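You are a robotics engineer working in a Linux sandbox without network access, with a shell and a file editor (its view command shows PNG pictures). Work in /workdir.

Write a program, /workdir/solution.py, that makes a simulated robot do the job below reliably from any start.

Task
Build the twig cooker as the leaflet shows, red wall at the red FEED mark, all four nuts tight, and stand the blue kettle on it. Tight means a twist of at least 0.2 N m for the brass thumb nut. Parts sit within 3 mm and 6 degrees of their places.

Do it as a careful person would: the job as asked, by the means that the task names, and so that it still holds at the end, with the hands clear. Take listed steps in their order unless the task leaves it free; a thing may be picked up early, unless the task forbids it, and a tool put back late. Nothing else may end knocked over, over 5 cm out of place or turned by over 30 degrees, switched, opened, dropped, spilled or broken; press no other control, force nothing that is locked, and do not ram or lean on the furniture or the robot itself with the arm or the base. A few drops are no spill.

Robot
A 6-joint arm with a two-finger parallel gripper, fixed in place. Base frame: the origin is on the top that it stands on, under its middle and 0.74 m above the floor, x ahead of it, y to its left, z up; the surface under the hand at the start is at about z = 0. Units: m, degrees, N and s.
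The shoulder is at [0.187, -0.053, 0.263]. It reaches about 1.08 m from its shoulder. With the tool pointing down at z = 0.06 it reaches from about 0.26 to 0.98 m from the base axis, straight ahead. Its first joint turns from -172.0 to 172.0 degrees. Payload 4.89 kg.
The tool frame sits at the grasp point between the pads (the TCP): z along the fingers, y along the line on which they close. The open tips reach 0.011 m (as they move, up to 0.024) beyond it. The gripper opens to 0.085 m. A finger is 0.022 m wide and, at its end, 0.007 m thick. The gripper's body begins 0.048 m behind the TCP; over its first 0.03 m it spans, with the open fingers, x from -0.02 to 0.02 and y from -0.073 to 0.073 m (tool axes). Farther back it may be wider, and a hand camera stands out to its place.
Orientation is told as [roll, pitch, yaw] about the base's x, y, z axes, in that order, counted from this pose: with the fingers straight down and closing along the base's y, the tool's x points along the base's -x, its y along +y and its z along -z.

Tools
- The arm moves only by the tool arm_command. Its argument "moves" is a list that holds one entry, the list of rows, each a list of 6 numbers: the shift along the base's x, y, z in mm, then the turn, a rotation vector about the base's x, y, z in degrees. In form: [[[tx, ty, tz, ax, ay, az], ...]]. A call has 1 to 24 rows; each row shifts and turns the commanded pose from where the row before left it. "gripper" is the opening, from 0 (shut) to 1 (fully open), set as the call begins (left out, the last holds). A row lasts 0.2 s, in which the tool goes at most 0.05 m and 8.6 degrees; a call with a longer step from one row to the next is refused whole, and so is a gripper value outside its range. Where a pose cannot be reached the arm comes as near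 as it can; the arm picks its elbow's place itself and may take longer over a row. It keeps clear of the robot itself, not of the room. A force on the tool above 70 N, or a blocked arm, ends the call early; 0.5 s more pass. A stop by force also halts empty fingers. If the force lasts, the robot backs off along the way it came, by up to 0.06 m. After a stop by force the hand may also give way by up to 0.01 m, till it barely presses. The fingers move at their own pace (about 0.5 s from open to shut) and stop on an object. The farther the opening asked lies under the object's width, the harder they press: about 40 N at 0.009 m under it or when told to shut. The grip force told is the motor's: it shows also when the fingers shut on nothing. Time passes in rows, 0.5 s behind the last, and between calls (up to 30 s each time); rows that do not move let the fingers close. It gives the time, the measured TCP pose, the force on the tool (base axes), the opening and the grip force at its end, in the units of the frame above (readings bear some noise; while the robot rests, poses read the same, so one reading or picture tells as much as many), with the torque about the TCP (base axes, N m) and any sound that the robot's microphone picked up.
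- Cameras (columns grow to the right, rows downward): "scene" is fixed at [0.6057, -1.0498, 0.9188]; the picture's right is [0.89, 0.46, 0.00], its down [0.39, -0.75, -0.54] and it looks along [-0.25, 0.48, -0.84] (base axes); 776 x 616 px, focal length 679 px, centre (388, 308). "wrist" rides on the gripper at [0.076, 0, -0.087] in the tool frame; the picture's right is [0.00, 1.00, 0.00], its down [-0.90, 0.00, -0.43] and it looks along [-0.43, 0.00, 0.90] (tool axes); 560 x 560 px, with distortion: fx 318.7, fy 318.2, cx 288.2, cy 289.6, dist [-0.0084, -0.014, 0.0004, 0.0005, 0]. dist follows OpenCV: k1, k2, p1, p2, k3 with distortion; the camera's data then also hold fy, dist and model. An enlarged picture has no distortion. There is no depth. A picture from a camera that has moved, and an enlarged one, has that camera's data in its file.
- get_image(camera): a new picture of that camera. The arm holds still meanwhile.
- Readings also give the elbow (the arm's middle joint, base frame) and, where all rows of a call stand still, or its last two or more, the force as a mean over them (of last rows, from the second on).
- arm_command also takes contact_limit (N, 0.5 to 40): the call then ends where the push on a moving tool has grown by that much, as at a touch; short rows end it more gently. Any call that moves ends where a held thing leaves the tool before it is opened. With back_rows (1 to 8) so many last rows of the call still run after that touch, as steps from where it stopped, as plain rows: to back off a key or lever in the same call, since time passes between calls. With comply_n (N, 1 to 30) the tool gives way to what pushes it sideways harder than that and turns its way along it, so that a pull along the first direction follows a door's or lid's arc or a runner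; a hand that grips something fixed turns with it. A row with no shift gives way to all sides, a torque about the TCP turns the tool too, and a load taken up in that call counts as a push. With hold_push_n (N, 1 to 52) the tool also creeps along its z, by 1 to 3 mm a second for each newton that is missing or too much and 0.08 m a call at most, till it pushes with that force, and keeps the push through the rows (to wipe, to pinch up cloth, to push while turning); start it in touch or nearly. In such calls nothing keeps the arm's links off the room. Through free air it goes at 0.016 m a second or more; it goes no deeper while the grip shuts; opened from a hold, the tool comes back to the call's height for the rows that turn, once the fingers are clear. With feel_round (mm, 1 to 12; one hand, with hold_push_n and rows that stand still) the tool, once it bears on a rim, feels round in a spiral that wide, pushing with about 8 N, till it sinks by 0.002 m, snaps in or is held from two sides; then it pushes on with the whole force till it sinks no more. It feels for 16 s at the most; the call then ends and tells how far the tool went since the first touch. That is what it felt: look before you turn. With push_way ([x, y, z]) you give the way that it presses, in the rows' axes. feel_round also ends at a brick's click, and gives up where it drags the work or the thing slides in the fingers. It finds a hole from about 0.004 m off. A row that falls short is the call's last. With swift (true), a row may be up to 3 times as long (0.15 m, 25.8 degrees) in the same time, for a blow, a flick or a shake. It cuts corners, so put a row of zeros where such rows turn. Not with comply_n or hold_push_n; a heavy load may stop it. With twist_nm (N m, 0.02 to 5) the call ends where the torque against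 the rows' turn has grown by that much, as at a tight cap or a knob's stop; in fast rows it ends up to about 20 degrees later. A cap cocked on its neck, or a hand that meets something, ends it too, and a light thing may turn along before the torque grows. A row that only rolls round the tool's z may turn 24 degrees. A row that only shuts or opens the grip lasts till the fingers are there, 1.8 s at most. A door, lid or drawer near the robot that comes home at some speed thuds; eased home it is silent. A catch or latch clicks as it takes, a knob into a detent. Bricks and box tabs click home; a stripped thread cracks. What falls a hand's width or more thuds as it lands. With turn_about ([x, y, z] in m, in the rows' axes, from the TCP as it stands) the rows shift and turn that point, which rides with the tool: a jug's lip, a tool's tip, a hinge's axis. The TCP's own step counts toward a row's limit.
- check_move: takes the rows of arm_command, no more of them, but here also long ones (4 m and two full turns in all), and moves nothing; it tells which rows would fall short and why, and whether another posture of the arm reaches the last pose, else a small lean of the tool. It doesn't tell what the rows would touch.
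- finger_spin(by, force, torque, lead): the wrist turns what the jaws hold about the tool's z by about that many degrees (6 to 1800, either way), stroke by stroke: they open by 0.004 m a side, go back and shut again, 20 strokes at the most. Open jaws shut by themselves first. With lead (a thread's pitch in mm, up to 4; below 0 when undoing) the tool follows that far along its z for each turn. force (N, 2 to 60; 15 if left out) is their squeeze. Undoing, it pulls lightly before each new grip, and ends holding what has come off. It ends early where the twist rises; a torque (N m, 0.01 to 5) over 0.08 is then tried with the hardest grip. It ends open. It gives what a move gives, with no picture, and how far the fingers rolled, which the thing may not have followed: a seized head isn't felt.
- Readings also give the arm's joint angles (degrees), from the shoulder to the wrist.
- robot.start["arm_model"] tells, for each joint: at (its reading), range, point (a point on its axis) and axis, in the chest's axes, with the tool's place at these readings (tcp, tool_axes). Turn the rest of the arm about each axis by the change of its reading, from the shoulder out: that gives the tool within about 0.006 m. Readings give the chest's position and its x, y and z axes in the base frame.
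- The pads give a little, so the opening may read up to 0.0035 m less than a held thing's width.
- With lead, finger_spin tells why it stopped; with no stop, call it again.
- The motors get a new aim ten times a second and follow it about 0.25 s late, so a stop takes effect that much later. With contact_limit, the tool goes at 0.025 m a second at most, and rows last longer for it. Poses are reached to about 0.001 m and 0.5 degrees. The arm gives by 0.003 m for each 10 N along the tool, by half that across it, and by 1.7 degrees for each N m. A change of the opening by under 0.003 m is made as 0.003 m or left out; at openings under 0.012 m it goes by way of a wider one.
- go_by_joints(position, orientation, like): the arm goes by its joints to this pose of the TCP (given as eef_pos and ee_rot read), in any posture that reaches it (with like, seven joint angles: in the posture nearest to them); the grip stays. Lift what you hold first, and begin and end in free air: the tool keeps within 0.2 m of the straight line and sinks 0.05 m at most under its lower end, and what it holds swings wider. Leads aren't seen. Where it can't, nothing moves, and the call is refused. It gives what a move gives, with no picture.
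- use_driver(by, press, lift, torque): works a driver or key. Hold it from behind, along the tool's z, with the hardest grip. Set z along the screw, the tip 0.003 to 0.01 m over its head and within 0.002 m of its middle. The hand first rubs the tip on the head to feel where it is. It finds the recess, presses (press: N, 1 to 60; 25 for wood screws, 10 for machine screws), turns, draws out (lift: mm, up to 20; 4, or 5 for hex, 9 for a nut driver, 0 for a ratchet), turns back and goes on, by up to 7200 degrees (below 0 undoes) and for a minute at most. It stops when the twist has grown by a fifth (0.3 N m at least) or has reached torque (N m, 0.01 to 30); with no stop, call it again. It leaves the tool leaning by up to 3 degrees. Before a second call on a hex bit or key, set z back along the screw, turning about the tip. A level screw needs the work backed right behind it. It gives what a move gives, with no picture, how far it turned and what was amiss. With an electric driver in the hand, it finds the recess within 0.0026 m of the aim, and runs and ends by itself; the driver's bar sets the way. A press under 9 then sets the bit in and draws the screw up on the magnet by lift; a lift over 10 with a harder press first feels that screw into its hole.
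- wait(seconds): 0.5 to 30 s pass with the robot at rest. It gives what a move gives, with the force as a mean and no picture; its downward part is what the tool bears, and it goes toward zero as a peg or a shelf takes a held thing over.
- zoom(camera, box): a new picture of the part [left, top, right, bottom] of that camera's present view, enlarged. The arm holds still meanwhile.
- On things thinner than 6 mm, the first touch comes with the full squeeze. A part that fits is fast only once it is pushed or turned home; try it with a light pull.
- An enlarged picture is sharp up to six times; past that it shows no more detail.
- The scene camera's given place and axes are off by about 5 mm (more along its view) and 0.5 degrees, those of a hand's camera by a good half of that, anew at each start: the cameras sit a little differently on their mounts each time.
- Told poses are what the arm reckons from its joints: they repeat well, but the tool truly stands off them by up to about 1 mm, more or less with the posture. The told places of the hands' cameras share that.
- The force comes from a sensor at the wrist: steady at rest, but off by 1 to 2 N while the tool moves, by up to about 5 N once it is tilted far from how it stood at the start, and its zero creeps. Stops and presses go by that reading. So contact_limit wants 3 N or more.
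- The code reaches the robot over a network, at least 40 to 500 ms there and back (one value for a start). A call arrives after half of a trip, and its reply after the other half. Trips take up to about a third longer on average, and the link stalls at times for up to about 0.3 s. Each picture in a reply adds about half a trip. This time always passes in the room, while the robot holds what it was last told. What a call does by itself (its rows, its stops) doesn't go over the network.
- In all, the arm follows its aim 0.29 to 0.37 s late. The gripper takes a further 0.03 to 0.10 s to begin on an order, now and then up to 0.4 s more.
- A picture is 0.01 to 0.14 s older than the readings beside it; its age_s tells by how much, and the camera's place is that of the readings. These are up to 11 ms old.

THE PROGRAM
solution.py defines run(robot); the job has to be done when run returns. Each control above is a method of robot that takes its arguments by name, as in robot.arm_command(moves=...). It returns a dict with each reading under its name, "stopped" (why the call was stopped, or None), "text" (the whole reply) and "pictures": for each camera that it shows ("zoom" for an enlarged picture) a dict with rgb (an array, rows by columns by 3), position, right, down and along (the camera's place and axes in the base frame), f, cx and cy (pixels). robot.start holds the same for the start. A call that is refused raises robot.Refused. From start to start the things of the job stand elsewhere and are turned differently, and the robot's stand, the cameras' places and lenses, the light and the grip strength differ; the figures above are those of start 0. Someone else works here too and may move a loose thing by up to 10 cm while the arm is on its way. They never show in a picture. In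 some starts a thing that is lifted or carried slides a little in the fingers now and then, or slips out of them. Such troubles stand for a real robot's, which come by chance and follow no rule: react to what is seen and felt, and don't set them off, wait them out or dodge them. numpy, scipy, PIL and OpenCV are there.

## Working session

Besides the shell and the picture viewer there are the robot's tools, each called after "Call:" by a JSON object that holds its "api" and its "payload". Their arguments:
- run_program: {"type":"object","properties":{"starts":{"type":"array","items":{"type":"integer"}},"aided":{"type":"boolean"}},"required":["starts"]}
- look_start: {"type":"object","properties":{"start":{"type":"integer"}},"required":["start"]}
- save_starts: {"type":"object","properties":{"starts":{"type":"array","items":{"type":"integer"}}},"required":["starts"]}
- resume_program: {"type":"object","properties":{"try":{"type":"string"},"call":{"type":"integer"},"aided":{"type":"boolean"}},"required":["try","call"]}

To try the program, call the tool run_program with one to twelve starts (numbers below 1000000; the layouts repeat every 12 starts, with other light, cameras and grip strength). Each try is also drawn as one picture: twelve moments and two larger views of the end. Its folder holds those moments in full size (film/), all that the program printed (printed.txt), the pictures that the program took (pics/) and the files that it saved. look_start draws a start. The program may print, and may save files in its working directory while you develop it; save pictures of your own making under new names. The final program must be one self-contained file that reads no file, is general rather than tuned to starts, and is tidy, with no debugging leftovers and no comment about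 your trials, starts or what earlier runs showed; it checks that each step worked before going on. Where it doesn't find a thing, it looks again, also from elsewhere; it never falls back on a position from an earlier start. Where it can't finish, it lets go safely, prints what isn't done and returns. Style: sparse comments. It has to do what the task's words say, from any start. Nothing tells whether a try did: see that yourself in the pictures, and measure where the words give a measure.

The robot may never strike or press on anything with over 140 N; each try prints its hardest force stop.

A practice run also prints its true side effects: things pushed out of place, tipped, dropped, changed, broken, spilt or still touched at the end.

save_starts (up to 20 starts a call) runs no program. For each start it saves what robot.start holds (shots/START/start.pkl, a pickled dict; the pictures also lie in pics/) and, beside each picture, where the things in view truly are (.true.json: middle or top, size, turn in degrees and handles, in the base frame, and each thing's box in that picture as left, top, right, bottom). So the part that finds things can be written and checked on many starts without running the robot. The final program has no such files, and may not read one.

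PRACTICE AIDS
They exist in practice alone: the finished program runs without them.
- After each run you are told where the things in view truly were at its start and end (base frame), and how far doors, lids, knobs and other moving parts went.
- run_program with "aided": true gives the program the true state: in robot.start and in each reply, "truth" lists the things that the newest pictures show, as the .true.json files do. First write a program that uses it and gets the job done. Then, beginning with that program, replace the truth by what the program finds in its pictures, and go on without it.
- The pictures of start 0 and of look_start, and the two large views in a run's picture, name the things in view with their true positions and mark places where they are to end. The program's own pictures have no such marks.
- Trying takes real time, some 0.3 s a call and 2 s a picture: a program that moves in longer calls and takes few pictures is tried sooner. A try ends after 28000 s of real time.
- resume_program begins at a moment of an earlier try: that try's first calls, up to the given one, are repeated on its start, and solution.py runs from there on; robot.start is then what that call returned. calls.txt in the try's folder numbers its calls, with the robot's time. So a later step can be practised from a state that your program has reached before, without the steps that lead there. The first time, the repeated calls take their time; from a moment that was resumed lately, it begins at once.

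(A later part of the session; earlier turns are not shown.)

```bash
cd /workdir && cat src/e_parts.py && cat src/e_z_job.py
```

```text
@dataclass(eq=False)
class Part:
    name: str
    count: int
    edges: object       # outline where it waits
    held: object        # outline in the fingers and in its place
    rest: float         # height of its underside where it waits
    period: float       # turn that leaves it looking the same
    boxes: np.ndarray
    width: float        # between the pads
    grasps: list

    @property
    def sheet(self):
        return self.held in (held_wall_edges, held_bar_edges)

    def points(self, T):
        return apply(T, filled(self.boxes))


def grasps(spots, z, depth, leans=(0, 10, -10, 20, -20), rolls=(0,)):
    """Tool poses in a part's frame with the point (x, y, z) that deep between the pads; spots hold x, y and yaw."""
    return [pose(x, y, z, yaw, 0, roll) @ pose(pitch=-lean) @ DOWN @ pose(z=depth - 0.024)
            for x, y, yaw in spots for lean in leans for roll in rolls]


def across(step, x=0.0):
    return [(x, 0, yaw) for yaw in range(0, 360, step)]


def along_rim(radius, bearings):
    return [(radius * np.cos(np.radians(a)), radius * np.sin(np.radians(a)), a + side) for a in bearings for side in (90, -90)]


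POST = Part('post', 4, post_edges, held_post_edges, 0.012, 90, block(0.01, 0.01, 0, 0.1), 0.02,
            grasps(across(90), 0.085, 0.016, (0, 8, -8, 16, -16, 22, 28, 34, 40)))
PAN = Part('ash pan', 1, pan_edges, pan_rim_edges, 0, 10, block(0.055, 0.055, 0, 0.024), 0.003,
           grasps(along_rim(0.056, range(0, 360, 15)), 0.016, 0.009, (0, 12, -12)))
GRATE = Part('grate', 1, grate_edges, grate_edges, 0, 180, np.r_[block(0.055, 0.055, 0, 0.009), block(0.014, 0.014, 0.009, 0.027)],
             0.028, grasps(across(15), 0.02, 0.007))
WALL = Part('vented wall', 3, wall_edges, held_wall_edges, 0.01, 180, block(0.058, 0.001, 0, 0.099), 0.002,
            grasps(across(180), 0.085, 0.014))
FEED_WALL = Part('feed wall', 1, feed_wall_edges, held_wall_edges, 0.01, 180, WALL.boxes, 0.002, WALL.grasps)
PLATE = Part('top plate', 1, plate_edges, near_plate_edges, 0, 90, np.r_[block(0.078, 0.078, 0, 0.003), block(0.044, 0.044, 0.003, 0.019)],
             0.004, grasps(along_rim(0.0438, range(45, 360, 90)), 0.012, 0.007, (0, 10, -10)))
NUT = Part('nut', 4, nut_edges, nut_edges, 0, 10, block(0.012, 0.012, 0, 0.018), 0.025, grasps(across(15), 0.012, 0.007, (0,)))
LOW_BAR = Part('bar with its notch up', 1, bar_edges, held_bar_edges, 0.01, 180, block(0.06, 0.0015, 0, 0.024), 0.003,
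               grasps(across(180), 0.018, 0.006, (0, 10, -10)))
TOP_BAR = Part('bar with its notch down', 1, bar_edges, held_bar_edges, 0.01, 180, LOW_BAR.boxes, 0.003,
               grasps([(-0.021, 0, 180), (0.021, 0, 0)], 0.018, 0.006, (0, 10, -10)))
KETTLE = Part('kettle', 1, kettle_edges, kettle_edges, 0, 360,
              np.r_[block(0.05, 0.05, 0, 0.06), block(0.045, 0.007, 0.06, 0.119), block(0.012, 0.007, 0.03, 0.062, 0.062)],
              0.014, grasps(across(180), 0.112, 0.016, (0, 10, -10, 20, -20, 30, -30), (0, 12, -12, 24, -24)))
PARTS = [POST, PAN, GRATE, FEED_WALL, WALL, PLATE, NUT, LOW_BAR, KETTLE, TOP_BAR]

HEARTH_BOXES = np.vstack([block(0.088, 0.099, 0, FLOOR, y=-0.011)] + [block(0.003, 0.003, FLOOR, ROD_TOP, x, y) for x, y in RODS])
STAND = block(0.05, 0.215, 0.068, 0.102, 0.102)


# How far a pose may be off: x, y, z in metres, then the turns about them in degrees.
ON_TABLE = (0.005, 0.005, 0.0005, 0.01, 0.01, 3)
IN_PLACE = (0.0015, 0.0015, 0.002, 0.3, 0.3, 1.5)
IN_HAND = (0.0015, 0.0006, 0.002, 1, 1.5, 0.3)
SHEET_IN_HAND = (0.0003, 0.0006, 0.002, 0.4, 0.05, 0.3)
SEEN = 0.6  # share of an outline that has to be met


class Job:
    def __init__(self, robot):
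        self.robot, self.arm = robot, Arm(robot)
        self.hearth = self.rack = None
        self.loose, self.built = [], []   # parts with their poses: in the base frame, and in the hearth's
        self.part = self.hold = None      # what the fingers hold, and its pose in the tool frame
        self.origin = self.place = None   # where that was taken, and where in the hearth's frame it goes

    def count(self, part):
        return sum(p is part for p, _ in self.built)

    # Finding things

    def find_hearth(self):
        arm = self.arm
        scene = View(self.robot.start['pictures']['scene'])
        H = search([scene], base_edges, np.eye(4), (1, 1), 360, 1)[0][0]
        side, views = np.sign(posture(arm.at)[2]) or 1, []
        for last, distance, tip in ((0, 0.42, 0), (100, 0.3, 0), (100, 0.27, 20), (0, 0.25, 0), (-100, 0.27, 20), (-100, 0.33, -15)):
            arm.travel(arm.sight(H[:3, 3] + UP * 0.04, distance, last * side, tip), 0 if views else 0.38)
            views.append(arm.look(apply(H, filled(HEARTH_BOXES * 1.2, 1))))
            if len(views) == 1:
                H = search(views, base_edges, H, (0.1, 0.1), 360, 1)[0][0]
        self.hearth, share, arm.mount = fit(views, hearth_edges, H, (0.01, 0.01, 0.001, 0.05, 0.05, 3), 0.008, np.eye(4))
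        tag('hearth', self.hearth, share, show(arm.mount))  # DEV

    def spot(self, views, part, area, half, period, count):
        """The best places of a part in these pictures."""
        area, found = pose(*area[:2, 3], part.rest, yaw_of(area)), []
        for T, score in search(views, part.edges, area, half, period, count + 3 + self.count(part)):
            T, share = fit(views, part.edges, T, ON_TABLE, 0.006)
            found.append((share + score / 2, share, T))
        kept = []
        for _, share, T in sorted(found, key=lambda f: -f[0]):
            log('spot', part.name, show(T), round(share, 2), round(_, 2))  # DEV
            if share > 0.65 and apart(T, self.hearth) > 0.105 and all(apart(T, other) > 0.022 for other in kept):
                kept.append(T)
        return kept[:count]

    def survey(self, parts, y=-0.07, distance=0.47):
        arm, views = self.arm, []
        for x in (0.38, 0.15, -0.15, -0.38):
            T = arm.sight(apply(self.hearth, (x, y, 0)), distance)
            if T is not None:
                arm.travel(T, 0.3)
                views.append(self.past_cooker(arm.look(), PARTS))
        for part in parts:
            kin = (LOW_BAR, TOP_BAR) if part in (LOW_BAR, TOP_BAR) else (part,)
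            wanted = [p for p in kin for _ in range(p.count - self.count(p))]
            found = []
            if self.rack is not None and part in (WALL, LOW_BAR, TOP_BAR):
                found = self.spot(views, part, self.rack, (0.008, 0.3), 8, len(wanted))
            if len(found) < len(wanted):
                found = self.spot(views, part, self.hearth, (0.65, 0.5), part.period, len(wanted))
            if found and part is FEED_WALL:
                self.rack = found[0]
            self.loose = [(p, T) for p, T in self.loose if p not in kin] + list(zip(wanted, found))

    def past_cooker(self, view, parts):
        for part, place in self.built:
            if part in parts:
                view = view.past(self.hearth @ place, part.boxes)
        return view.past(self.arm.at @ self.hold, self.part.boxes) if self.part else view

    def refit_hearth(self, view):
        if self.count(PLATE):
            view, model = self.past_cooker(view, (NUT, LOW_BAR, TOP_BAR)), closed_edges
        else:
            view, model = self.past_cooker(view, PARTS), hearth_edges
        if len(view.outline(model, self.hearth)) < 12:
            return
        H, share = fit([view], model, self.hearth, (0.0015, 0.0015, 0.0002, 0.01, 0.01, 0.5), 0.003)
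        tag(model.__name__, H, share, 'hearth ' + show(inv(self.hearth) @ H))  # DEV
        if share < 0.45:
            raise Trouble('the hearth is not where it was')
        self.hearth = H

    def refit_hold(self, view):
        """Measures how the part sits in the fingers; it may have slid down."""
        part, hold, tool = self.part, self.hold, self.arm.at

        def in_tool(eye):
            return turned(part.held(apply(inv(hold), eye)), hold)

        def best(starts, spread):
            fits = [fit([view], in_tool, T, spread) for T in starts]
            return max(fits, key=lambda f: f[1] - 3 * norm((f[0] - tool)[:3, 3]) - 0.01 * norm(turn_between(tool, f[0])))

        slid = [moved(tool, -UP * sink) for sink in np.arange(0, 0.026, 0.004)]
        T, share = best([T @ pose(y=y) for T in slid for y in (0, 0.001, -0.001)], SHEET_IN_HAND if part.sheet else IN_HAND)
        if share < 0.7:
            log('first', share, show(inv(tool) @ T))  # DEV
            T, share = best([T @ pose(x, pitch=pitch) for T in [T] + slid[:5] for x in (0, 0.004, -0.004) for pitch in (0, 4, -4, 8, -8)], IN_HAND)
        tag(part.held.__name__, T @ hold, share, 'in hand ' + show(inv(tool) @ T))  # DEV
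        if share < 0.5:
            raise Trouble(f'the {part.name} is not in the fingers as it should be')
        self.hold = inv(tool) @ T @ hold
        return norm(((T - tool) @ hold)[:3, 3])

    def look_at_load(self):
        P = self.arm.at @ self.hold
        return self.arm.look(np.vstack([self.part.points(P), self.part.points(moved(P, -UP * 0.025))]))

    # Taking and carrying

    def cooker(self):
        return np.vstack([apply(self.hearth, filled(HEARTH_BOXES))] + [p.points(self.hearth @ T) for p, T in self.built])

    def plan(self, part, P, places):
        """The grasp, and the one of the equal places, that the arm reaches with most room and least lean."""
        cooker, opening = self.cooker(), part.width + 0.016
        around = np.vstack([cooker, filled(STAND)] + [p.points(T) for p, T in self.loose if T is not P])
        options = []
        for G in part.grasps:
            take = P @ G
            if not (in_reach(take) and in_reach(moved(take, UP * 0.14))):
                continue
            cost = (1 + G[2, 2]) * 60 + max(0, 0.012 - clearance(take, opening, around)) * 2000 + abs(posture(take)[2]) / 200
            for place in places:
                put = self.hearth @ place @ G
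                if in_reach(put) and in_reach(moved(put, UP * 0.14)):
                    behind = max(0, -put[:3, 2] @ self.hearth[:3, 1] - 0.3)
                    tight = max(0, 0.008 - clearance(put, opening, cooker)) * 2000
                    options.append((cost + tight + behind * 30 + abs(posture(put)[2]) / 200, G, place))
        if not options:
            raise Trouble(f'the {part.name} is out of reach')
        cost, G, place = min(options, key=lambda option: option[0])
        log('plan', part.name, round(cost, 2), show(G), show(place), posture(P @ G), posture(self.hearth @ place @ G), clearance(P @ G, opening, around), clearance(self.hearth @ place @ G, opening, cooker))  # DEV
        return G, place

    def safe_height(self, T):
        """The height of the tool, turned like T, at which hand and load pass over everything."""
        points = filled(hand_boxes(self.arm.width), 1)
        if self.part:
            points = np.vstack([points, self.part.points(self.hold)])
        return (0.175 if self.count(LOW_BAR) else 0.16) - min((points @ A[2, :3]).min() for A in (T, self.arm.at))

    def nearest(self, part):
        for y, distance in ((-0.07, 0.47), (-0.2, 0.4), (0.1, 0.44)):
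            if not any(p is part for p, _ in self.loose):
                self.survey([part], y, distance)
        waiting = [i for i, (p, _) in enumerate(self.loose) if p is part]
        if not waiting:
            raise Trouble(f'the {part.name} is not to be found')
        return min(waiting, key=lambda i: norm(self.loose[i][1][:2, 3]))

    def recheck(self, i, spread):
        """Looks whether a loose part is still there."""
        part, P = self.loose[i]
        view = self.arm.look(part.points(P))
        P, share = fit([view], part.edges if P[2, 3] < part.rest + 0.004 else part.held, P, spread, 1.3 * spread[0])
        tag(part.edges.__name__, P, share)  # DEV
        if share < SEEN:
            self.loose = [(p, T) for p, T in self.loose if p is not part]
            raise Trouble(f'the {part.name} is not where it was')
        self.loose[i] = part, P
        return P, view

    def take(self, part, places):
        arm, i = self.arm, self.nearest(part)
        P = self.loose[i][1]
        G, self.place = self.plan(part, P, places)
        height = max(self.safe_height(P @ G), (P @ G)[2, 3] + 0.04)
        arm.travel(moved(P @ G, UP * (height - (P @ G)[2, 3])), height, gripper=(part.width + 0.016) / 0.085)
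        P, view = self.recheck(i, ON_TABLE)
        if part in (LOW_BAR, TOP_BAR) and notch_up(view, P) != (part is LOW_BAR):
            other = {LOW_BAR: TOP_BAR, TOP_BAR: LOW_BAR}
            self.loose = [(other.get(p, p), T) for p, T in self.loose]
            raise Trouble('this is the other bar')
        arm.go(moved(P @ G, UP * 0.03), 0.005, contact_limit=6)
        P, _ = self.recheck(i, ON_TABLE)
        arm.go(P @ G, 0.005, contact_limit=6)
        P, _ = self.recheck(i, (0.002, 0.002, 0.0005, 0.01, 0.01, 1))
        arm.grip(0)
        del self.loose[i]
        if abs(arm.width - part.width) > 0.0015 + part.width / 8:
            raise Trouble(f'the fingers missed the {part.name}')
        log('hold vs nominal', show(inv(arm.at) @ P @ G), 'grip', arm.reply['gripper_force'], arm.width)  # DEV
        self.part, self.origin, self.hold = part, P, inv(G)
        self.hold[0, 3] = (inv(arm.at) @ P)[0, 3]
        points = part.points(P)
        under = points[abs(points[:, 1]) < STAND[0, 1, 1] + 0.01, 0].min(initial=1) - STAND[0, 1, 0] - 0.012
        if under < 0:
            arm.move(UP * 0.004, 0.002)
            arm.move((-under, 0, 0), 0.005)
        arm.move(UP * 0.04, 0.005)
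        self.refit_hold(self.look_at_load())

    # Placing

    def tool_for(self, above):
        return moved(self.hearth @ self.place @ inv(self.hold), UP * above)

    def above(self):
        return (self.arm.at @ self.hold - self.hearth @ self.place)[2, 3]

    def aim(self, entry):
        arm = self.arm
        T = self.tool_for(entry + 0.03)
        arm.travel(T, self.safe_height(T))
        self.refit_hearth(arm.look())
        view = self.look_at_load()
        self.refit_hold(view)
        if self.part is NUT:
            H, share = fit([self.past_cooker(view, [NUT])], rod_edges, self.hearth, (0.001, 0.001, 0.0002, 0.01, 0.01, 0.01), 0.002)
            tag('rod_edges', H, share, 'hearth ' + show(inv(self.hearth) @ H))  # DEV
            self.hearth = H if share > SEEN else self.hearth
        for _ in range(2):
            arm.line_up(self.tool_for(entry + 0.005), self.hold[:3, 3], 0.0003)
            if self.refit_hold(self.look_at_load()) < 0.0012:
                break

    def lower(self, entry, seat=0.0):
        """Lowers the part till it bears, feeling for the way in where it meets a rim."""
        arm = self.arm
        stopped = arm.shift(-UP * (self.above() - max(entry - 0.008, seat)), 0.0008, contact_limit=4)
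        for _ in range(2):
            if not stopped:
                if self.above() > seat + 0.008:
                    stopped = arm.shift(-UP * (self.above() - seat - 0.004), 0.004, contact_limit=8)
                stopped = stopped or arm.shift(-UP * (self.above() - seat + 0.008), 0.001, contact_limit=6)
            log('bottom', show(inv(self.hearth) @ arm.at @ self.hold))  # DEV
            if self.above() > seat + 0.0025:
                self.refit_hold(self.look_at_load())
            if self.above() < seat + 0.0025:
                return
            arm.send([np.zeros(6)] * 3, hold_push_n=6, feel_round=3, push_way=[0, 0, -1])
            log('bottom', show(inv(self.hearth) @ arm.at @ self.hold))  # DEV
            stopped = None
        if self.above() > seat + 0.0025:
            raise Trouble(f'the {self.part.name} does not go in')

    def screw(self):
        """Runs the nut down in strokes of the wrist, then tightens it."""
        arm, seat, N = self.arm, self.hearth @ self.place, self.arm.at @ self.hold
        self.part, opening = None, (NUT.width + 0.011) / 0.085
        for _ in range(12):
            arm.roll(-SWING - posture(arm.at)[2], gripper=opening)
            N, share = fit([arm.look(NUT.points(N))], nut_edges, N, (0.002, 0.002, 0.003, 0.01, 0.01, 0.01))
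            tag('nut_edges', N, share, 'placed ' + show(inv(self.hearth) @ N) + ' tool ' + show(inv(arm.at) @ N))  # DEV
            if share < SEEN or apart(N, seat) > 0.004:
                raise Trouble('the nut is not on its rod')
            off = (N @ NUT.grasps[0] - arm.at)[:3, 3]
            if arm.roll(2 * SWING, first=off * 0.7, sink=PITCH * SWING / 180, gripper=0, twist_nm=0.22) and N[2, 3] < seat[2, 3] + 0.002:
                break
        for twist in (0.3, 0.25, 0.22):
            arm.roll(-60 - posture(arm.at)[2], gripper=opening)
            if 'torque grew' in (arm.roll(60, pace=4, gripper=0, twist_nm=twist) or ''):
                return
        raise Trouble('the nut does not come tight')

    def let_go(self, part):
        arm = self.arm
        arm.grip(part.width + 0.016)
        self.part = None
        arm.go(moved(arm.at, UP * max(0.06, self.safe_height(arm.at) - arm.at[2, 3])))

    def check(self, part):
        place = self.hearth @ self.place
        view = self.past_cooker(self.arm.look(part.points(place)), [POST] if part is PAN else [])
        model = part.edges if part.sheet else part.held
        T, share = max((fit([view], model, moved(place, UP * up), IN_PLACE) for up in (0, 0.005, 0.01)), key=lambda f: f[1] - 10 * f[0][2, 3])
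        tag(model.__name__, T, share, 'placed ' + show(inv(place) @ T))  # DEV
        if share < 0.5:
            raise Trouble(f'the {part.name} is not in its place')
        if apart(T, place) > 0.0025 or T[2, 3] > place[2, 3] + 0.004:
            self.loose = [(part, T)] + [(p, A) for p, A in self.loose if p is not part]
            raise Trouble(f'the {part.name} sits badly')
        self.built.append((part, self.place))

    def install(self, part, x, y, z, yaw, entry):
        if self.part is None:
            self.take(part, [pose(x, y, z, yaw + turn) for turn in np.arange(0, 360, max(part.period, 30))])
        self.aim(entry)
        self.lower(entry, 0.006 if part is NUT else 0)
        if part is NUT:
            self.screw()
        self.let_go(part)
        self.check(part)

    def back_off(self):
        arm = self.arm
        if self.part and abs(arm.width - self.part.width) > 0.0015 + self.part.width / 8:
            self.part = None
        if not self.part and arm.reply['gripper_force'] > 5:
            arm.grip(arm.width + 0.016)
        arm.shift(UP * max(0.02, self.safe_height(arm.at) - arm.at[2, 3]), 0.01)

    def step(self, step):
        for _ in range(6):
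            try:
                self.install(*step)
                return
            except (Trouble, self.robot.Refused) as trouble:
                log('TROUBLE', trouble)  # DEV
                print(f'{step[0].name}: {trouble}')
                self.back_off()
                self.arm.look()  # DEV
                log('truth', [(t['name'], t['centre'], t['yaw'], t['tilt']) for t in TRUTH if t['tilt'] or step[0].name.split()[-1] in t['name']])  # DEV
                if 'not to be found' in str(trouble):
                    break
        raise Trouble(f'gave up on the {step[0].name}')


SWING, PITCH = 165, 0.001
STEPS = ([(POST, x, y, FLOOR, 0, ROD_TOP - FLOOR) for x, y in RODS]
         + [(PAN, 0, 0, FLOOR, 0, 0), (GRATE, 0, 0, FLOOR + 0.018, 0, 0.007)]
         + [(WALL, x, y, FLOOR, yaw, 0.1) for x, y, yaw in ((0, ROD, 0), (-ROD, 0, 90), (ROD, 0, 90))]
         + [(FEED_WALL, 0, -ROD, FLOOR, 0, 0.1), (PLATE, 0, 0, POST_TOP, 0, ROD_TOP - POST_TOP)]
         + [(NUT, x, y, PLATE_TOP, 0, ROD_TOP - PLATE_TOP) for x, y in RODS]
         + [(LOW_BAR, 0, 0, 0.1225, 0, 0.008), (TOP_BAR, 0, 0, 0.1225, 90, 0.024), (KETTLE, 0, 0, 0.1465, 0, 0)])
```

```bash
cd /workdir && cat src/a_geo.py src/b_models.py
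```

```text
"""Builds the twig cooker as its leaflet shows and stands the kettle on it.

Poses are 4 x 4 matrices in the base frame. A part's frame lies at the middle of its underside.
"""
import copy
from dataclasses import dataclass
from functools import cache

import cv2
import numpy as np
from scipy.ndimage import gaussian_filter1d
from scipy.spatial.transform import Rotation

UP = np.array([0.0, 0.0, 1.0])


class Trouble(Exception):
    """A step did not work."""


def pose(x=0.0, y=0.0, z=0.0, yaw=0.0, pitch=0.0, roll=0.0):
    T = np.eye(4)
    T[:3, :3] = Rotation.from_euler('xyz', [roll, pitch, yaw], degrees=True).as_matrix()
    T[:3, 3] = x, y, z
    return T


def nudge(v):
    T = np.eye(4)
    T[:3, :3] = cv2.Rodrigues(np.array(v[3:6], float))[0]
    T[:3, 3] = v[:3]
    return T


def moved(T, shift):
    T = T.copy()
    T[:3, 3] += shift
    return T


def apply(T, points):
    return np.asarray(points, float) @ T[:3, :3].T + T[:3, 3]


def turn_between(A, B):
    return Rotation.from_matrix(B[:3, :3] @ A[:3, :3].T).as_rotvec(degrees=True)


def yaw_of(T):
    return np.degrees(np.arctan2(-T[0, 1], T[1, 1]))


def tilt_of(T):
    return np.degrees(np.arccos(np.clip(T[2, 2], -1, 1)))


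def apart(A, B):
    return norm(A[:2, 3] - B[:2, 3])


def block(hx, hy, z0, z1, x=0.0, y=0.0):
    return np.array([[(x - hx, y - hy, z0), (x + hx, y + hy, z1)]])


def hidden(points, eye, boxes):
    rays, behind = points - eye + 1e-9, np.zeros(points.shape[:-1], bool)
    for low, high in boxes:
        a, b = (low - eye) / rays, (high - eye) / rays
        behind |= np.minimum(a, b).max(-1) < np.minimum(np.maximum(a, b).min(-1), 1)
    return behind


def filled(boxes, pitch=0.012):
    """Points that fill the boxes."""
    grids = [np.meshgrid(*(np.linspace(a, b, int((b - a) / pitch) + 2) for a, b in zip(*box))) for box in boxes]
    return np.vstack([np.reshape(grid, (3, -1)).T for grid in grids])


inv, norm = np.linalg.inv, np.linalg.norm
DOWN = np.diag([-1.0, 1.0, -1.0, 1.0])
CAMERA = pose(0.076, 0, -0.087, pitch=-25.5) @ pose(yaw=90)


def hand_boxes(width):
    """Boxes in the tool frame that hold the fingers, the body and (last) the camera."""
    tip, h = 0.024 - 0.013 * (max(width, 0) / 0.085) ** 2.5, width / 2
    finger = [((-0.012, h, tip - 0.04), (0.012, h + 0.014, tip)),
              ((-0.016, h + 0.004, tip - 0.07), (0.016, h + 0.022, tip - 0.03)),
              ((-0.02, h * 0.6 + 0.001, -0.09), (0.02, h * 0.5 + 0.04, tip - 0.052)),
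              ((-0.02, 0, -0.09), (0.02, 0.073, -0.054))]
    other = [((a[0], -b[1], a[2]), (b[0], -a[1], b[2])) for a, b in finger]
    rest = [((-0.048, -0.038, -0.24), (0.038, 0.038, -0.075)), ((0.04, -0.013, -0.13), (0.1, 0.013, -0.083))]
    return np.array(finger + other + rest)


def clearance(tool, width, points):
    boxes, q = hand_boxes(width), apply(inv(tool), points)
    q = q[norm(q, axis=1) < 0.2, None]
    return np.maximum(boxes[:, 0] - q, q - boxes[:, 1]).max(2).min(initial=1.0)


# Outlines. A row is a piece of edge: middle, run, outward direction, and the colour mix that is
# greater inside than outside (all zero: any contrast). They depend on the eye's place in the part's frame.

GREY, STEEL, RED, BRASS, BLUE, LIGHT, ANY = np.array(
    [(-0.7, 0, 0.7), (0, 0, 1), (0.45, -0.9, 0.45), (0, 0.7, -0.7), (-0.5, 0, 0.5), (0.8, 0.8, 0.4), (0, 0, 0)])
ROD, ROD_TOP, FLOOR, POST_TOP, PLATE_TOP = 0.065, 0.129, 0.012, 0.112, 0.1145
RODS = [(-ROD, ROD), (ROD, ROD), (ROD, -ROD), (-ROD, -ROD)]


def line(a, b, out, hue, n):
    a, b = np.array(a, float), np.array(b, float)
    return np.c_[a + np.outer((np.arange(n) + 0.5) / n, b - a), np.tile(np.r_[(b - a) / n, out, hue], (n, 1))]


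def ring(x, y, z, r, hue, n):
    a = (np.arange(n) + 0.5) * 2 * np.pi / n
    out = np.c_[np.cos(a), np.sin(a), 0 * a]
    return np.c_[out * r + (x, y, z), np.cross(UP, out) * 2 * np.pi * r / n, out, np.tile(hue, (n, 1))]


def rectangle(y, z, hx, hy, hue, nx, ny, part=0.9):
    return np.vstack([line((-hx * part, y + s * hy, z), (hx * part, y + s * hy, z), (0, s, 0), hue, nx) for s in (1, -1)]
                     + [line((s * hx, y - hy * part, z), (s * hx, y + hy * part, z), (s, 0, 0), hue, ny) for s in (1, -1)])


def tube(a, b, r, hue, n, eye):
    a, b = np.array(a, float), np.array(b, float)
    out = np.cross(b - a, eye - a)
    out /= norm(out)
    return np.vstack([line(a + s * r * out, b + s * r * out, s * out, hue, n) for s in (1, -1)])


def facing(edges, eye):
    return ((eye - edges[:, :3]) * edges[:, 6:9]).sum(1) > 0


def lowered(edges, which, z):
    edges[which, 2] = z
    return edges


def turned(edges, T):
    return np.c_[apply(T, edges[:, :3]), edges[:, 3:6] @ T[:3, :3].T, edges[:, 6:9] @ T[:3, :3].T, edges[:, 9:]]


def label_edges(eye):
    return rectangle(-0.0931, FLOOR, 0.0452, 0.01315, RED, 20, 6)


def base_edges(eye):
    base = rectangle(-0.011, 0.01, 0.0881, 0.0991, GREY, 12, 12)
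    return np.vstack([label_edges(eye), lowered(base, facing(base, eye), 0.005)])


def rod_edges(eye):
    edges = []
    for x, y in RODS:
        top = ring(x, y, 0.1287, 0.0021, STEEL, 12)
        edges += [tube((x, y, 0.119), (x, y, 0.127), 0.003, STEEL, 4, eye), top[(eye - (x, y, 0)) @ top[:, 6:9].T < -0.03]]
    return np.vstack(edges)


def hearth_edges(eye):
    return np.vstack([base_edges(eye), rod_edges(eye)])


def post_edges(eye):
    side = np.vstack([line((0.01, s * 0.0026, 0.1), (0.01, s * 0.009, 0.1), (1, 0, 0), STEEL, 2) for s in (1, -1)]
                     + [line((0.00325, -0.0025, 0.1), (0.00325, 0.0025, 0.1), (1, 0, 0), -STEEL, 2)])
    return np.vstack([turned(side, pose(yaw=a)) for a in (0, 90, 180, 270)])


def held_post_edges(eye):
    face = [line((0.01, y, 0.002), (0.01, y, 0.098), (0, np.sign(y), 0), ANY, n)
            for y, n in ((-0.01, 16), (0.01, 16), (-0.0016, 8), (0.0016, 8))]
    face += [line((0.01, s * 0.0024, z), (0.01, s * 0.0092, z), (0, 0, 1), ANY, 4) for s in (1, -1) for z in (0, 0.1)]
    face = turned(np.vstack(face), pose(yaw=90 * round(np.arctan2(eye[1], eye[0]) * 2 / np.pi)))
    return np.vstack([face, post_edges(eye)]) if eye[2] > 0.135 else face


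def pan_edges(eye):
    rim = ring(0, 0, 0.024, 0.0577, GREY, 48)
    return lowered(rim, facing(rim, eye), 0)


def pan_rim_edges(eye):
    return np.vstack([ring(0, 0, 0.024, 0.0577, ANY, 32), ring(0, 0, 0.024, 0.0547, -LIGHT, 40)])


def grate_edges(eye):
    holes = [ring(r * np.cos(a), r * np.sin(a), 0.009, 0.0042, -STEEL, 4)
             for n, r in ((14, 0.041), (8, 0.026)) for a in np.arange(n) * 2 * np.pi / n]
    return np.vstack([ring(0, 0, 0.009, 0.058, STEEL, 48)] + holes)


def sheet_edges(eye, hx, hy, top):
    """A sheet seen edge-on: its ends count for much, as they alone tell how it sits."""
    edges, end = [rectangle(0, top, hx, hy, ANY, 16, 5, 0.98) * np.r_[np.ones(4), 0.7, np.ones(7)]], np.sign(eye[0])
    edges[0][32:, 1] *= 0.6
    if abs(eye[0]) > hx + 0.004:
        edges += [line((end * hx, s * hy, 0), (end * hx, s * hy, top), (0, s, 0), ANY, int(top / 0.02)) for s in (1, -1)]
        edges += [line((end * hx, -hy / 2, 0), (end * hx, hy / 2, 0), -UP, ANY, 5)]
    return np.vstack(edges)


def held_wall_edges(eye):
    return sheet_edges(eye, 0.0582, 0.00105, 0.099)


def held_bar_edges(eye):
    return sheet_edges(eye, 0.06, 0.0015, 0.024)


def wall_edges(eye):
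    return rectangle(0, 0.099, 0.0582, 0.00105, STEEL, 20, 2)


def feed_wall_edges(eye):
    top = rectangle(0, 0.099, 0.0582, 0.00105, RED, 20, 2)
    if abs(eye[1]) < 0.03 * eye[2]:
        return top
    ends = [line((s * 0.0582, 0, 0.03), (s * 0.0582, 0, 0.096), (s, 0, 0), RED, 8) for s in (1, -1)]
    return np.vstack([top[top[:, 7] * eye[1] < 0], *ends])


def plate_edges(eye):
    rim, flue = rectangle(0, 0.0022, 0.0781, 0.0781, GREY, 14, 14), ring(0, 0, 0, 0.0417, -GREY, 36)
    return np.vstack([lowered(rim, facing(rim, eye), 0), lowered(flue, facing(flue, eye), 0.019)])


def near_plate_edges(eye):
    rim, flue = rectangle(0, 0.0025, 0.078, 0.078, GREY, 14, 14), ring(0, 0, 0.0186, 0.04196, -LIGHT, 32)
    flue[facing(flue, eye), 9:] = ANY
    return np.vstack([lowered(rim, facing(rim, eye), 0), flue, ring(0, 0, 0.0186, 0.04585, LIGHT, 32)]
                     + [ring(x, y, 0.0025, 0.00376, ANY, 6) for x, y in RODS])


def closed_edges(eye):
    """The cooker with its top plate on, in the hearth's frame."""
    return turned(near_plate_edges(eye - UP * POST_TOP)[:-24], pose(z=POST_TOP))


def nut_edges(eye):
    rim = ring(0, 0, 0.018, 0.01196, BRASS, 24)
    return np.vstack([rim[(rim[:, 6:9] @ eye < 0.06 * eye[2])], ring(0, 0, 0.018, 0.00333, -BRASS, 12)])


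def bar_edges(eye):
    return rectangle(0, 0.024, 0.06, 0.0015, STEEL, 20, 2)


def notch_up(view, T):
    """Whether a bar's upper edge has a gap in its middle."""
    x = np.linspace(-0.009, 0.009, 37)
    shade = view.sample(view.project(apply(T, np.c_[x, 0 * x, 0 * x + 0.024]))[None])[0].sum(1)
    even = np.linspace(shade[:5].mean(), shade[-5:].mean(), len(x))
    log('notch', (shade / even)[::2].round(1))  # DEV
    return bool(np.sort(abs(shade / even - 1))[-4] > 0.25)


def kettle_edges(eye):
    body = ring(0, 0, 0.043, 0.0525, BLUE, 40)
    body[facing(body, eye), 9:] = ANY
    body = np.vstack([lowered(body, facing(body, eye), 0), ring(0, 0, 0.0643, 0.031, ANY, 20 if norm(eye) < 0.35 else 1)])
    return np.vstack([body[~hidden(body[:, :3], eye, block(0.04, 0.008, 0.105, 0.119))],
                      tube((-0.021, 0, 0.112), (0.021, 0, 0.112), 0.0069, -STEEL, 8, eye),
                      tube((0.057, 0, 0.041), (0.067, 0, 0.055), 0.0055, BLUE, 4, eye)])
```

```bash
cd /workdir && cat src/c_vision.py src/c_search.py; cat dev/lg.py dev/ov.py dev/t6.py; ls runs
```

```text
class View:
    """A picture with its camera's pose, and with the things that hide part of it."""

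    def __init__(self, picture, mount=np.eye(4)):
        rgb = picture['rgb']
        self.f, self.centre = picture['f'], np.array([picture['cx'], picture['cy']]) - 0.5
        if picture.get('dist') is not None:
            K = np.array([[self.f, 0, self.centre[0]], [0, self.f, self.centre[1]], [0, 0, 1]])
            told = K * [1, 1, 1]
            told[1, 1] = picture.get('fy', self.f)
            rgb = cv2.undistort(rgb, told, np.array(picture['dist'], float), None, K)
        self.rgb = rgb.astype(np.float32)
        u, _, vt = np.linalg.svd(np.c_[picture['right'], picture['down'], picture['along']])
        self.told = np.eye(4)
        self.told[:3, :3], self.told[:3, 3] = u @ vt, picture['position']
        self.camera, self.blinds = self.told @ mount, []

    def past(self, T, boxes):
        view = copy.copy(self)
        view.blinds = self.blinds + [(inv(T), boxes)]
        return view

    def project(self, points, camera=None):
        camera = self.camera if camera is None else camera
        q = (points - camera[:3, 3]) @ camera[:3, :3]
        return q[..., :2] / np.maximum(q[..., 2:], 1e-3) * self.f + self.centre

    def sample(self, uv):
        uv = uv.astype(np.float32)
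        return cv2.remap(self.rgb, uv[..., 0], uv[..., 1], cv2.INTER_LINEAR, borderMode=cv2.BORDER_REPLICATE)

    def sees(self, points):
        uv = self.project(points)
        seen = ((uv > 4) & (uv < np.array(self.rgb.shape[1::-1]) - 5)).all(-1)
        for back, boxes in self.blinds:
            seen &= ~hidden(apply(back, points), apply(back, self.camera[:3, 3]), boxes)
        return seen

    def outline(self, model, T):
        edges = model(apply(inv(T), self.camera[:3, 3]))
        return edges[self.sees(apply(T, edges[:, :3]))]

    def match(self, edges, T, reach, steps):
        """For each piece of edge: the best step in the picture, its normal and weight, how far it was sought, and
        a millimetre in pixels. It is sought within reach, and no farther than the steps of the pose would move it."""
        points = apply(T, edges[:, :3])
        millimetre = self.f / 1000 / norm(points - self.camera[:3, 3], axis=1)
        uv, run, out = (self.project(apply(T, edges[:, :3] + d)) for d in (0, edges[:, 3:6] / 2, edges[:, 6:9] * 1e-4))
        run -= uv
        normal = run[:, ::-1] * (1, -1) / (norm(run, axis=1, keepdims=True) + 1e-9)
        normal *= np.sign(((out - uv) * normal).sum(1, keepdims=True))
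        play = norm([((self.project(apply(T @ nudge(step), edges[:, :3])) - uv) * normal).sum(1) for step in np.diag(steps)], axis=0)
        near = np.maximum(np.minimum(reach * 1000 * millimetre, play), 2)
        across, along = np.arange(-int(near.max()) - 5, int(near.max()) + 5.1, 0.5), np.linspace(-0.8, 0.8, 7)
        grid = uv[:, None, None] + across[:, None] * normal[:, None, None] + along[:, None, None] * run[:, None, None]
        profile = self.sample(grid.reshape(len(uv), -1, 2)).reshape(len(uv), len(along), -1, 3).mean(1)
        slope = -2 * gaussian_filter1d(profile, 1.8, axis=1, order=1)
        step = np.where(edges[:, 9:].any(1)[:, None], (slope * edges[:, None, 9:]).sum(2), norm(slope, axis=2) * 0.7)
        peak = (step[:, 1:-1] >= step[:, :-2]) & (step[:, 1:-1] > step[:, 2:])
        j = (peak * step[:, 1:-1].clip(0) ** 0.5 * np.exp(-(across[1:-1] / near[:, None]) ** 2)).argmax(1) + 1
        a, b, c = (step[np.arange(len(j)), j + k] for k in (-1, 0, 1))
        shift = across[j] + np.clip((a - c) / np.minimum(a - 2 * b + c, -1e-6) / 4, -0.5, 0.5)
        return uv + normal * shift[:, None], normal, np.clip((b - 1) / 3, 0, 1), near, millimetre


def fit(views, model, T, spread, reach=0.004, mount=None):
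    """Lays a model's edges on the pictures' edges. spread: how far each of the pose's six freedoms may be off.

    Gives the pose and the share of the outline that was met; with mount, also fits the camera's mount.
    """
    spread = np.r_[spread[:3], np.radians(spread[3:])]
    if mount is not None:
        spread = np.r_[spread, 0.003, 0.003, 0.005, 0.006, 0.006, 0.006]
    x, share = np.zeros(len(spread)), 0.0

    def misses(x):
        at, fix = T @ nudge(x * spread), None if mount is None else mount @ nudge((x * spread)[6:])
        return np.concatenate([((view.project(apply(at, points), None if fix is None else view.told @ fix) - uv) * normal).sum(1)
                               for view, points, uv, normal, *_ in found])

    for k in (1, 1, 0.6, 0.35, 0.2, 0.1, 0.1):
        at, found = T @ nudge(x * spread), []
        for view in views:
            edges = view.outline(model, at)
            if len(edges):
                found.append((view, edges[:, :3], *view.match(edges, at, reach * k, spread[:6] * 2.5 * k)))
        if sum(len(f[1]) for f in found) < 8:
            return (T, 0.0) if mount is None else (T, 0.0, mount)
        weight, near, millimetre = (np.concatenate([f[i] for f in found]) for i in (4, 5, 6))
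        for _ in range(3):
            r = misses(x)
            J = np.array([(misses(x + d) - r) / 1e-3 for d in np.eye(len(x)) * 1e-3]).T
            w = weight / ((near / 3) ** 2 + r ** 2)
            x -= np.linalg.solve(J.T * w @ J + np.eye(len(x)), J.T * w @ r + x)
        share = np.mean((abs(misses(x)) < np.maximum(1.5, 0.2 * millimetre)) & (weight > 0.2))
        if mount is not None:
            for view in views:
                view.camera = view.told @ mount @ nudge((x * spread)[6:])
    at = T @ nudge(x * spread)
    return (at, share) if mount is None else (at, share, mount @ nudge((x * spread)[6:]))


def search(views, model, area, half, period, count):
    """The upright poses where the model's outline, seen from above, best meets the pictures' edges.

    They lie within half (x, y) of the pose area, and their yaws span period degrees.
    """
    edges = model(np.array([0, 0.01, 10.0]))
    size = norm(edges[:, :2], axis=1).max()
    cell = np.clip(size / 36, 0.0015, 0.004)
    pad, (nx, ny) = int(size / cell) + 2, (2 * int(h / cell) + 1 for h in half)
    xs, ys = ((np.arange(n + 2 * pad) - n // 2 - pad) * cell for n in (nx, ny))

    @cache
    def slopes(z, hue):
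        grid = apply(area, np.dstack(np.broadcast_arrays(xs, ys[:, None], z)))
        layers, eyes = [], np.zeros(grid.shape[:2], np.float32)
        for view in views:
            seen = cv2.resize(view.sees(grid[::6, ::6]).astype(np.float32), eyes.shape[::-1]) > 0.99
            if seen.any():
                box = tuple(slice(i.min(), i.max() + 1) for i in np.nonzero(seen))
                top = cv2.GaussianBlur(view.sample(view.project(grid[box])) @ np.float32(hue), (0, 0), 0.7)
                gx, gy = (cv2.Sobel(top, -1, *d, scale=-0.125) for d in ((1, 0), (0, 1)))
                strength = np.hypot(gx, gy) + 1e-6
                layers.append((box, gx / strength, gy / strength, np.clip(strength / 5 - 0.2, 0, 1) * seen[box]))
                eyes += seen
        return layers, 255 / np.maximum(eyes, 1)

    @cache
    def response(z, hue, way):
        layers, scale = slopes(z, hue)
        total, c, s = np.zeros_like(scale), float(np.cos(way * np.pi / 8)), float(np.sin(way * np.pi / 8))
        for box, gx, gy, strength in layers:
            total[box] += cv2.dilate(np.clip((gx * c + gy * s) * 5 - 3.8, 0, 1) * strength, np.ones((2, 2)))
        return (total * scale).astype(np.uint16)

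    best, yaws = np.zeros((ny, nx), np.uint16), np.zeros((ny, nx), np.float32)
    for yaw in np.arange(-period / 2, period / 2, min(10, np.degrees(1.5 * cell / size))):
        score = np.zeros((ny, nx), np.uint16)
        for edge in turned(edges, pose(yaw=yaw)):
            j, i = np.rint(edge[:2] / cell + 0.5).astype(int) + pad
            way = round(np.arctan2(edge[7], edge[6]) * 8 / np.pi) % 16
            score += response(round(edge[2], 3), tuple(edge[9:]), way)[i:i + ny, j:j + nx]
        yaws[score > best] = yaw
        best = np.maximum(best, score)
    found = []
    for _ in range(count):
        i, j = np.unravel_index(best.argmax(), best.shape)
        found.append((area @ pose(xs[j + pad], ys[i + pad], 0, yaws[i, j]), best[i, j] / 255 / len(edges)))
        cv2.circle(best, (int(j), int(i)), int(min(size, 0.02) / cell) + 2, 0, -1)
    return found


"""lg.py RUN step[-step] [-s]: compact log of steps"""
import sys,re,glob
run=(glob.glob(f'/workdir/runs/{sys.argv[1]}') or glob.glob(f'/workdir/runs/{sys.argv[1]}*'))[0]
a,*b=sys.argv[2].split(':'); a=int(a); b=int(b[0]) if b else a
k=-1
for l in open(run+'/log.txt'):
    m=re.search(r'CHECKPOINT (\d+)',l)
    if m: k=int(m.group(1))
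    if not a<=k<=b: continue
    if 'mean force' in l and len(l)<75: continue
    if ('] send' in l and '-s' not in sys.argv and 'stop None' in l) or '>> arm_command stopped' in l or ('] spot' in l and '-p' not in sys.argv): continue
    l=re.sub(r'(\d+\.\d\d\d\d)\d+',r'\1',l.rstrip())
    if '] fit' in l and ('in hand' in l or 'placed' in l or 'hearth' in l): l=re.sub(r'\([^)]*\) ','',l,count=1)
    if '] send' in l and '-s' not in sys.argv: l=re.sub(r' w [\d.]+ stop.*',' STOP',l) if 'force on the tool changed' in l else l
    print(l[:int(sys.argv[-1]) if sys.argv[-1].isdigit() and len(sys.argv)>3 else 200])
import sys,glob,pickle,importlib.util,numpy as np,cv2
def lib(path='/workdir/dev/cur.py'):
    sp=importlib.util.spec_from_file_location('s',path); m=importlib.util.module_from_spec(sp); sys.modules['s']=m; sp.loader.exec_module(m); return m
def folder(run):
    return (glob.glob(f'/workdir/runs/{run}') or glob.glob(f'/workdir/runs/{run}*'))[0]
def shots(run):
    run=folder(run)
    D=pickle.load(open(run+'/shots.pkl','rb'))
    if 'jpg' not in D[0]:
        for d,f in zip(D,[f for f in sorted(glob.glob(run+'/pics/*.png')) if not f.split('/')[-1].startswith('000')]): d['file']=f
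    return D
def view(S,d,mount=None):
    rgb=cv2.imdecode(d['jpg'],1) if 'jpg' in d else cv2.imread(d['file'])[...,::-1].copy()
    return S.View(dict(d['picture'],rgb=rgb),d['mount'] if mount is None else mount).past(d['tool'],S.hand_boxes(d['width'])[:-2])
def draw(S,v,fits,gain=1.3,sc=1,text=''):
    im=cv2.resize(np.clip(v.rgb*gain,0,255).astype(np.uint8),None,fx=sc,fy=sc,interpolation=cv2.INTER_CUBIC)
    for model,T in fits:
        E=v.outline(model,T)
        if not len(E): continue
        E=S.turned(E,T)
        for a,b in zip(v.project(E[:,:3]-E[:,3:6]*.2),v.project(E[:,:3]+E[:,3:6]*.2)):
            cv2.line(im,tuple(map(int,(a+.5)*sc*16-8)),tuple(map(int,(b+.5)*sc*16-8)),(0,255,0),1,cv2.LINE_AA,4)
    cv2.putText(im,text,(4,16),0,.5,(255,255,0),1,cv2.LINE_AA)
    return im[...,::-1]
def sheet(ims,out='/workdir/v/a.png',cols=3):
    h=max(i.shape[0] for i in ims); w=max(i.shape[1] for i in ims)
    ims=[np.pad(i,((0,h-i.shape[0]),(0,w-i.shape[1]),(0,0))) for i in ims]
    cols=min(cols,len(ims))
    while len(ims)%cols: ims.append(ims[0]*0)
    cv2.imwrite(out,np.vstack([np.hstack(ims[i:i+cols]) for i in range(0,len(ims),cols)]))
if __name__=='__main__':
    S=lib(); ims=[]; args=[a for a in sys.argv[1:] if a!='-n']; n=sum(a.isdigit() and not a.startswith('0') or a=='0' for a in args[1:])
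    for k in args:
        if '_' in k or (len(k)==3 and k[0]=='0'): D=shots(k); continue
        d=D[int(k)]; v=view(S,d)
        f=[(getattr(S,m if m.endswith('_edges') else m+'_edges'),T) for m,T,_ in d['fits'] if hasattr(S,m+'_edges') or hasattr(S,m)]
        ims.append(draw(S,v,[] if '-n' in sys.argv else f,text=k+' '+' '.join(f'{m} {s if s is None else round(s,2)}' for m,_,s in d['fits']),sc=1 if n<=6 else .75))
    sheet(ims,cols=3 if len(ims)<=6 else 4)
import sys,time; sys.path.insert(0,'/workdir/dev')
from ov import *
S=lib()
def slide_fit(view,tool,part,hold):
    def in_tool(eye): return S.turned(part.held(S.apply(S.inv(hold),eye)),hold)
    R=[]
    for sink in np.arange(0,0.026,0.004):
        for pitch in (0,):
            T,share=S.fit([view],in_tool,S.moved(tool,-S.UP*sink)@S.pose(pitch=pitch),(0.0005,0.0005,0.002,0.5,0.3,0.3))
            d=S.inv(tool)@T
            R.append((share-np.linalg.norm(d[:3,3])*2-np.linalg.norm(S.turn_between(tool,T))*0.01,share,d))
    R.sort(key=lambda r:-r[0]); return R
by={'wall_edges':S.WALL,'feed_wall_edges':S.WALL,'bar_edges':S.LOW_BAR,'pan_edges':S.PAN,'plate_edges':S.PLATE,'kettle_edges':S.KETTLE,'nut_edges':S.NUT,'grate_edges':S.GRATE}
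ims=[]
for run in sys.argv[2:]:
  D=shots(run); hold=None
  for k,d in enumerate(D):
    f=[(m,T) for m,T,_ in d['fits'] if m in by and sys.argv[1] in m]
    if not f: continue
    m,T=f[0]; part=by[m]
    if d['width']>part.width+0.004: hold=S.inv(d['tool'])@T; continue
    t=time.time(); R=slide_fit(view(S,d),d['tool'],part,hold)
    other=next((r for r in R if np.linalg.norm((r[2]@hold-R[0][2]@hold)[:3,3])>0.0015),None)
    print(run[4:],k,m[:5],f'{R[0][1]:.2f}',S.show(R[0][2]),'foot',((R[0][2]@hold-hold)[:3,3]*1000).round(1),'' if other is None else f'| {other[1]:.2f} {((other[2]@hold-hold)[:3,3]*1000).round(1)}',f'{time.time()-t:.1f}s')
002_start0
003_start10
004_start0
005_start0
006_start0
007_start0
008_start0
008_start1
008_start10
008_start11
008_start2
008_start3
008_start4
008_start5
008_start6
008_start7
008_start8
008_start9
009_start12
009_start15
009_start6
010_start15
011_start15
012_start24
012_start25
012_start26
012_start27
012_start28
012_start29
012_start30
012_start31
012_start32
012_start33
012_start34
012_start35
```

```bash
cd /workdir && cat runs/012_start26/log.txt | cut -c1-400 | head -30; cat runs/012_start26/calls.txt | cut -c1-300 | head; ls runs/012_start26; ls shots | head -50
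```

```text
[1 2s]    >> arm_command out of reach, approached as far as the arm can: row 1 (row 1: the arm would meet the robot's body; short by 0.014 m and 0.0 degrees)
[1 2s] send 6 {} [ 0.0163 -0.4458  0.2444] F [ 0.  -0.1 -0.1] M [0.0, 0.0, 0.0] w 0.0853 stop None
[2 3s]    >> arm_command out of reach, approached as far as the arm can: row 1 (row 1: the arm would meet the robot's body; short by 0.014 m and 0.0 degrees)
[2 3s] send 6 {} [ 0.0163 -0.4458  0.2444] F [-0.2 -0.1  0.2] M [0.01, -0.02, 0.0] w 0.0853 stop None
[3 4s]    >> arm_command out of reach, approached as far as the arm can: row 1 (row 1: the arm would meet the robot's body; short by 0.014 m and 0.0 degrees)
[3 4s] send 6 {} [ 0.0163 -0.4458  0.2444] F [-0.2 -0.3  0.2] M [0.03, -0.02, 0.0] w 0.0853 stop None
[4 5s]    >> arm_command out of reach, approached as far as the arm can: row 1 (row 1: the arm would meet the robot's body; short by 0.014 m and 0.0 degrees)
[4 5s] send 6 {} [ 0.0163 -0.4458  0.2444] F [0.1 0.  0.1] M [0.0, 0.01, -0.01] w 0.0853 stop None
[4 5s] Traceback (most recent call last):
  File "solution.py", line 1037, in run
    job.find_hearth()
    ~~~~~~~~~~~~~~~^^
  File "solution.py", line 729, in find_hearth
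    arm.travel(arm.sight(H[:3, 3] + UP * 0.04, distance, last * side, tip), 0 if views else 0.38)
    ~~~~~~~~~~^^^^^^^^^^^^^^^^^^^^^^^^^^^^^^^^^^^^^^^^^^^^^^^^^^^^^^^^^^^^^^^^^^^^^^^^^^^^^^^^^^^
  File "solution.py", line 575, in travel
    self.go(start)
    ~~~~~~~^^^^^^^
  File "solution.py", line 569, in go
    raise Trouble(f'the arm did not get to {T[:3, 3].round(3)}: {stopped}')
<run_path>.Trouble: the arm did not get to [ 0.016 -0.446  0.38 ]: None

1 2.0 s arm_command
2 3.0 s arm_command
3 4.0 s arm_command
4 5.0 s arm_command
calls.txt
film
film.png
log.txt
pics
printed.txt
shots.pkl
solution.py
states.pkl
0
1
10
11
2
3
4
5
6
7
8
9
```

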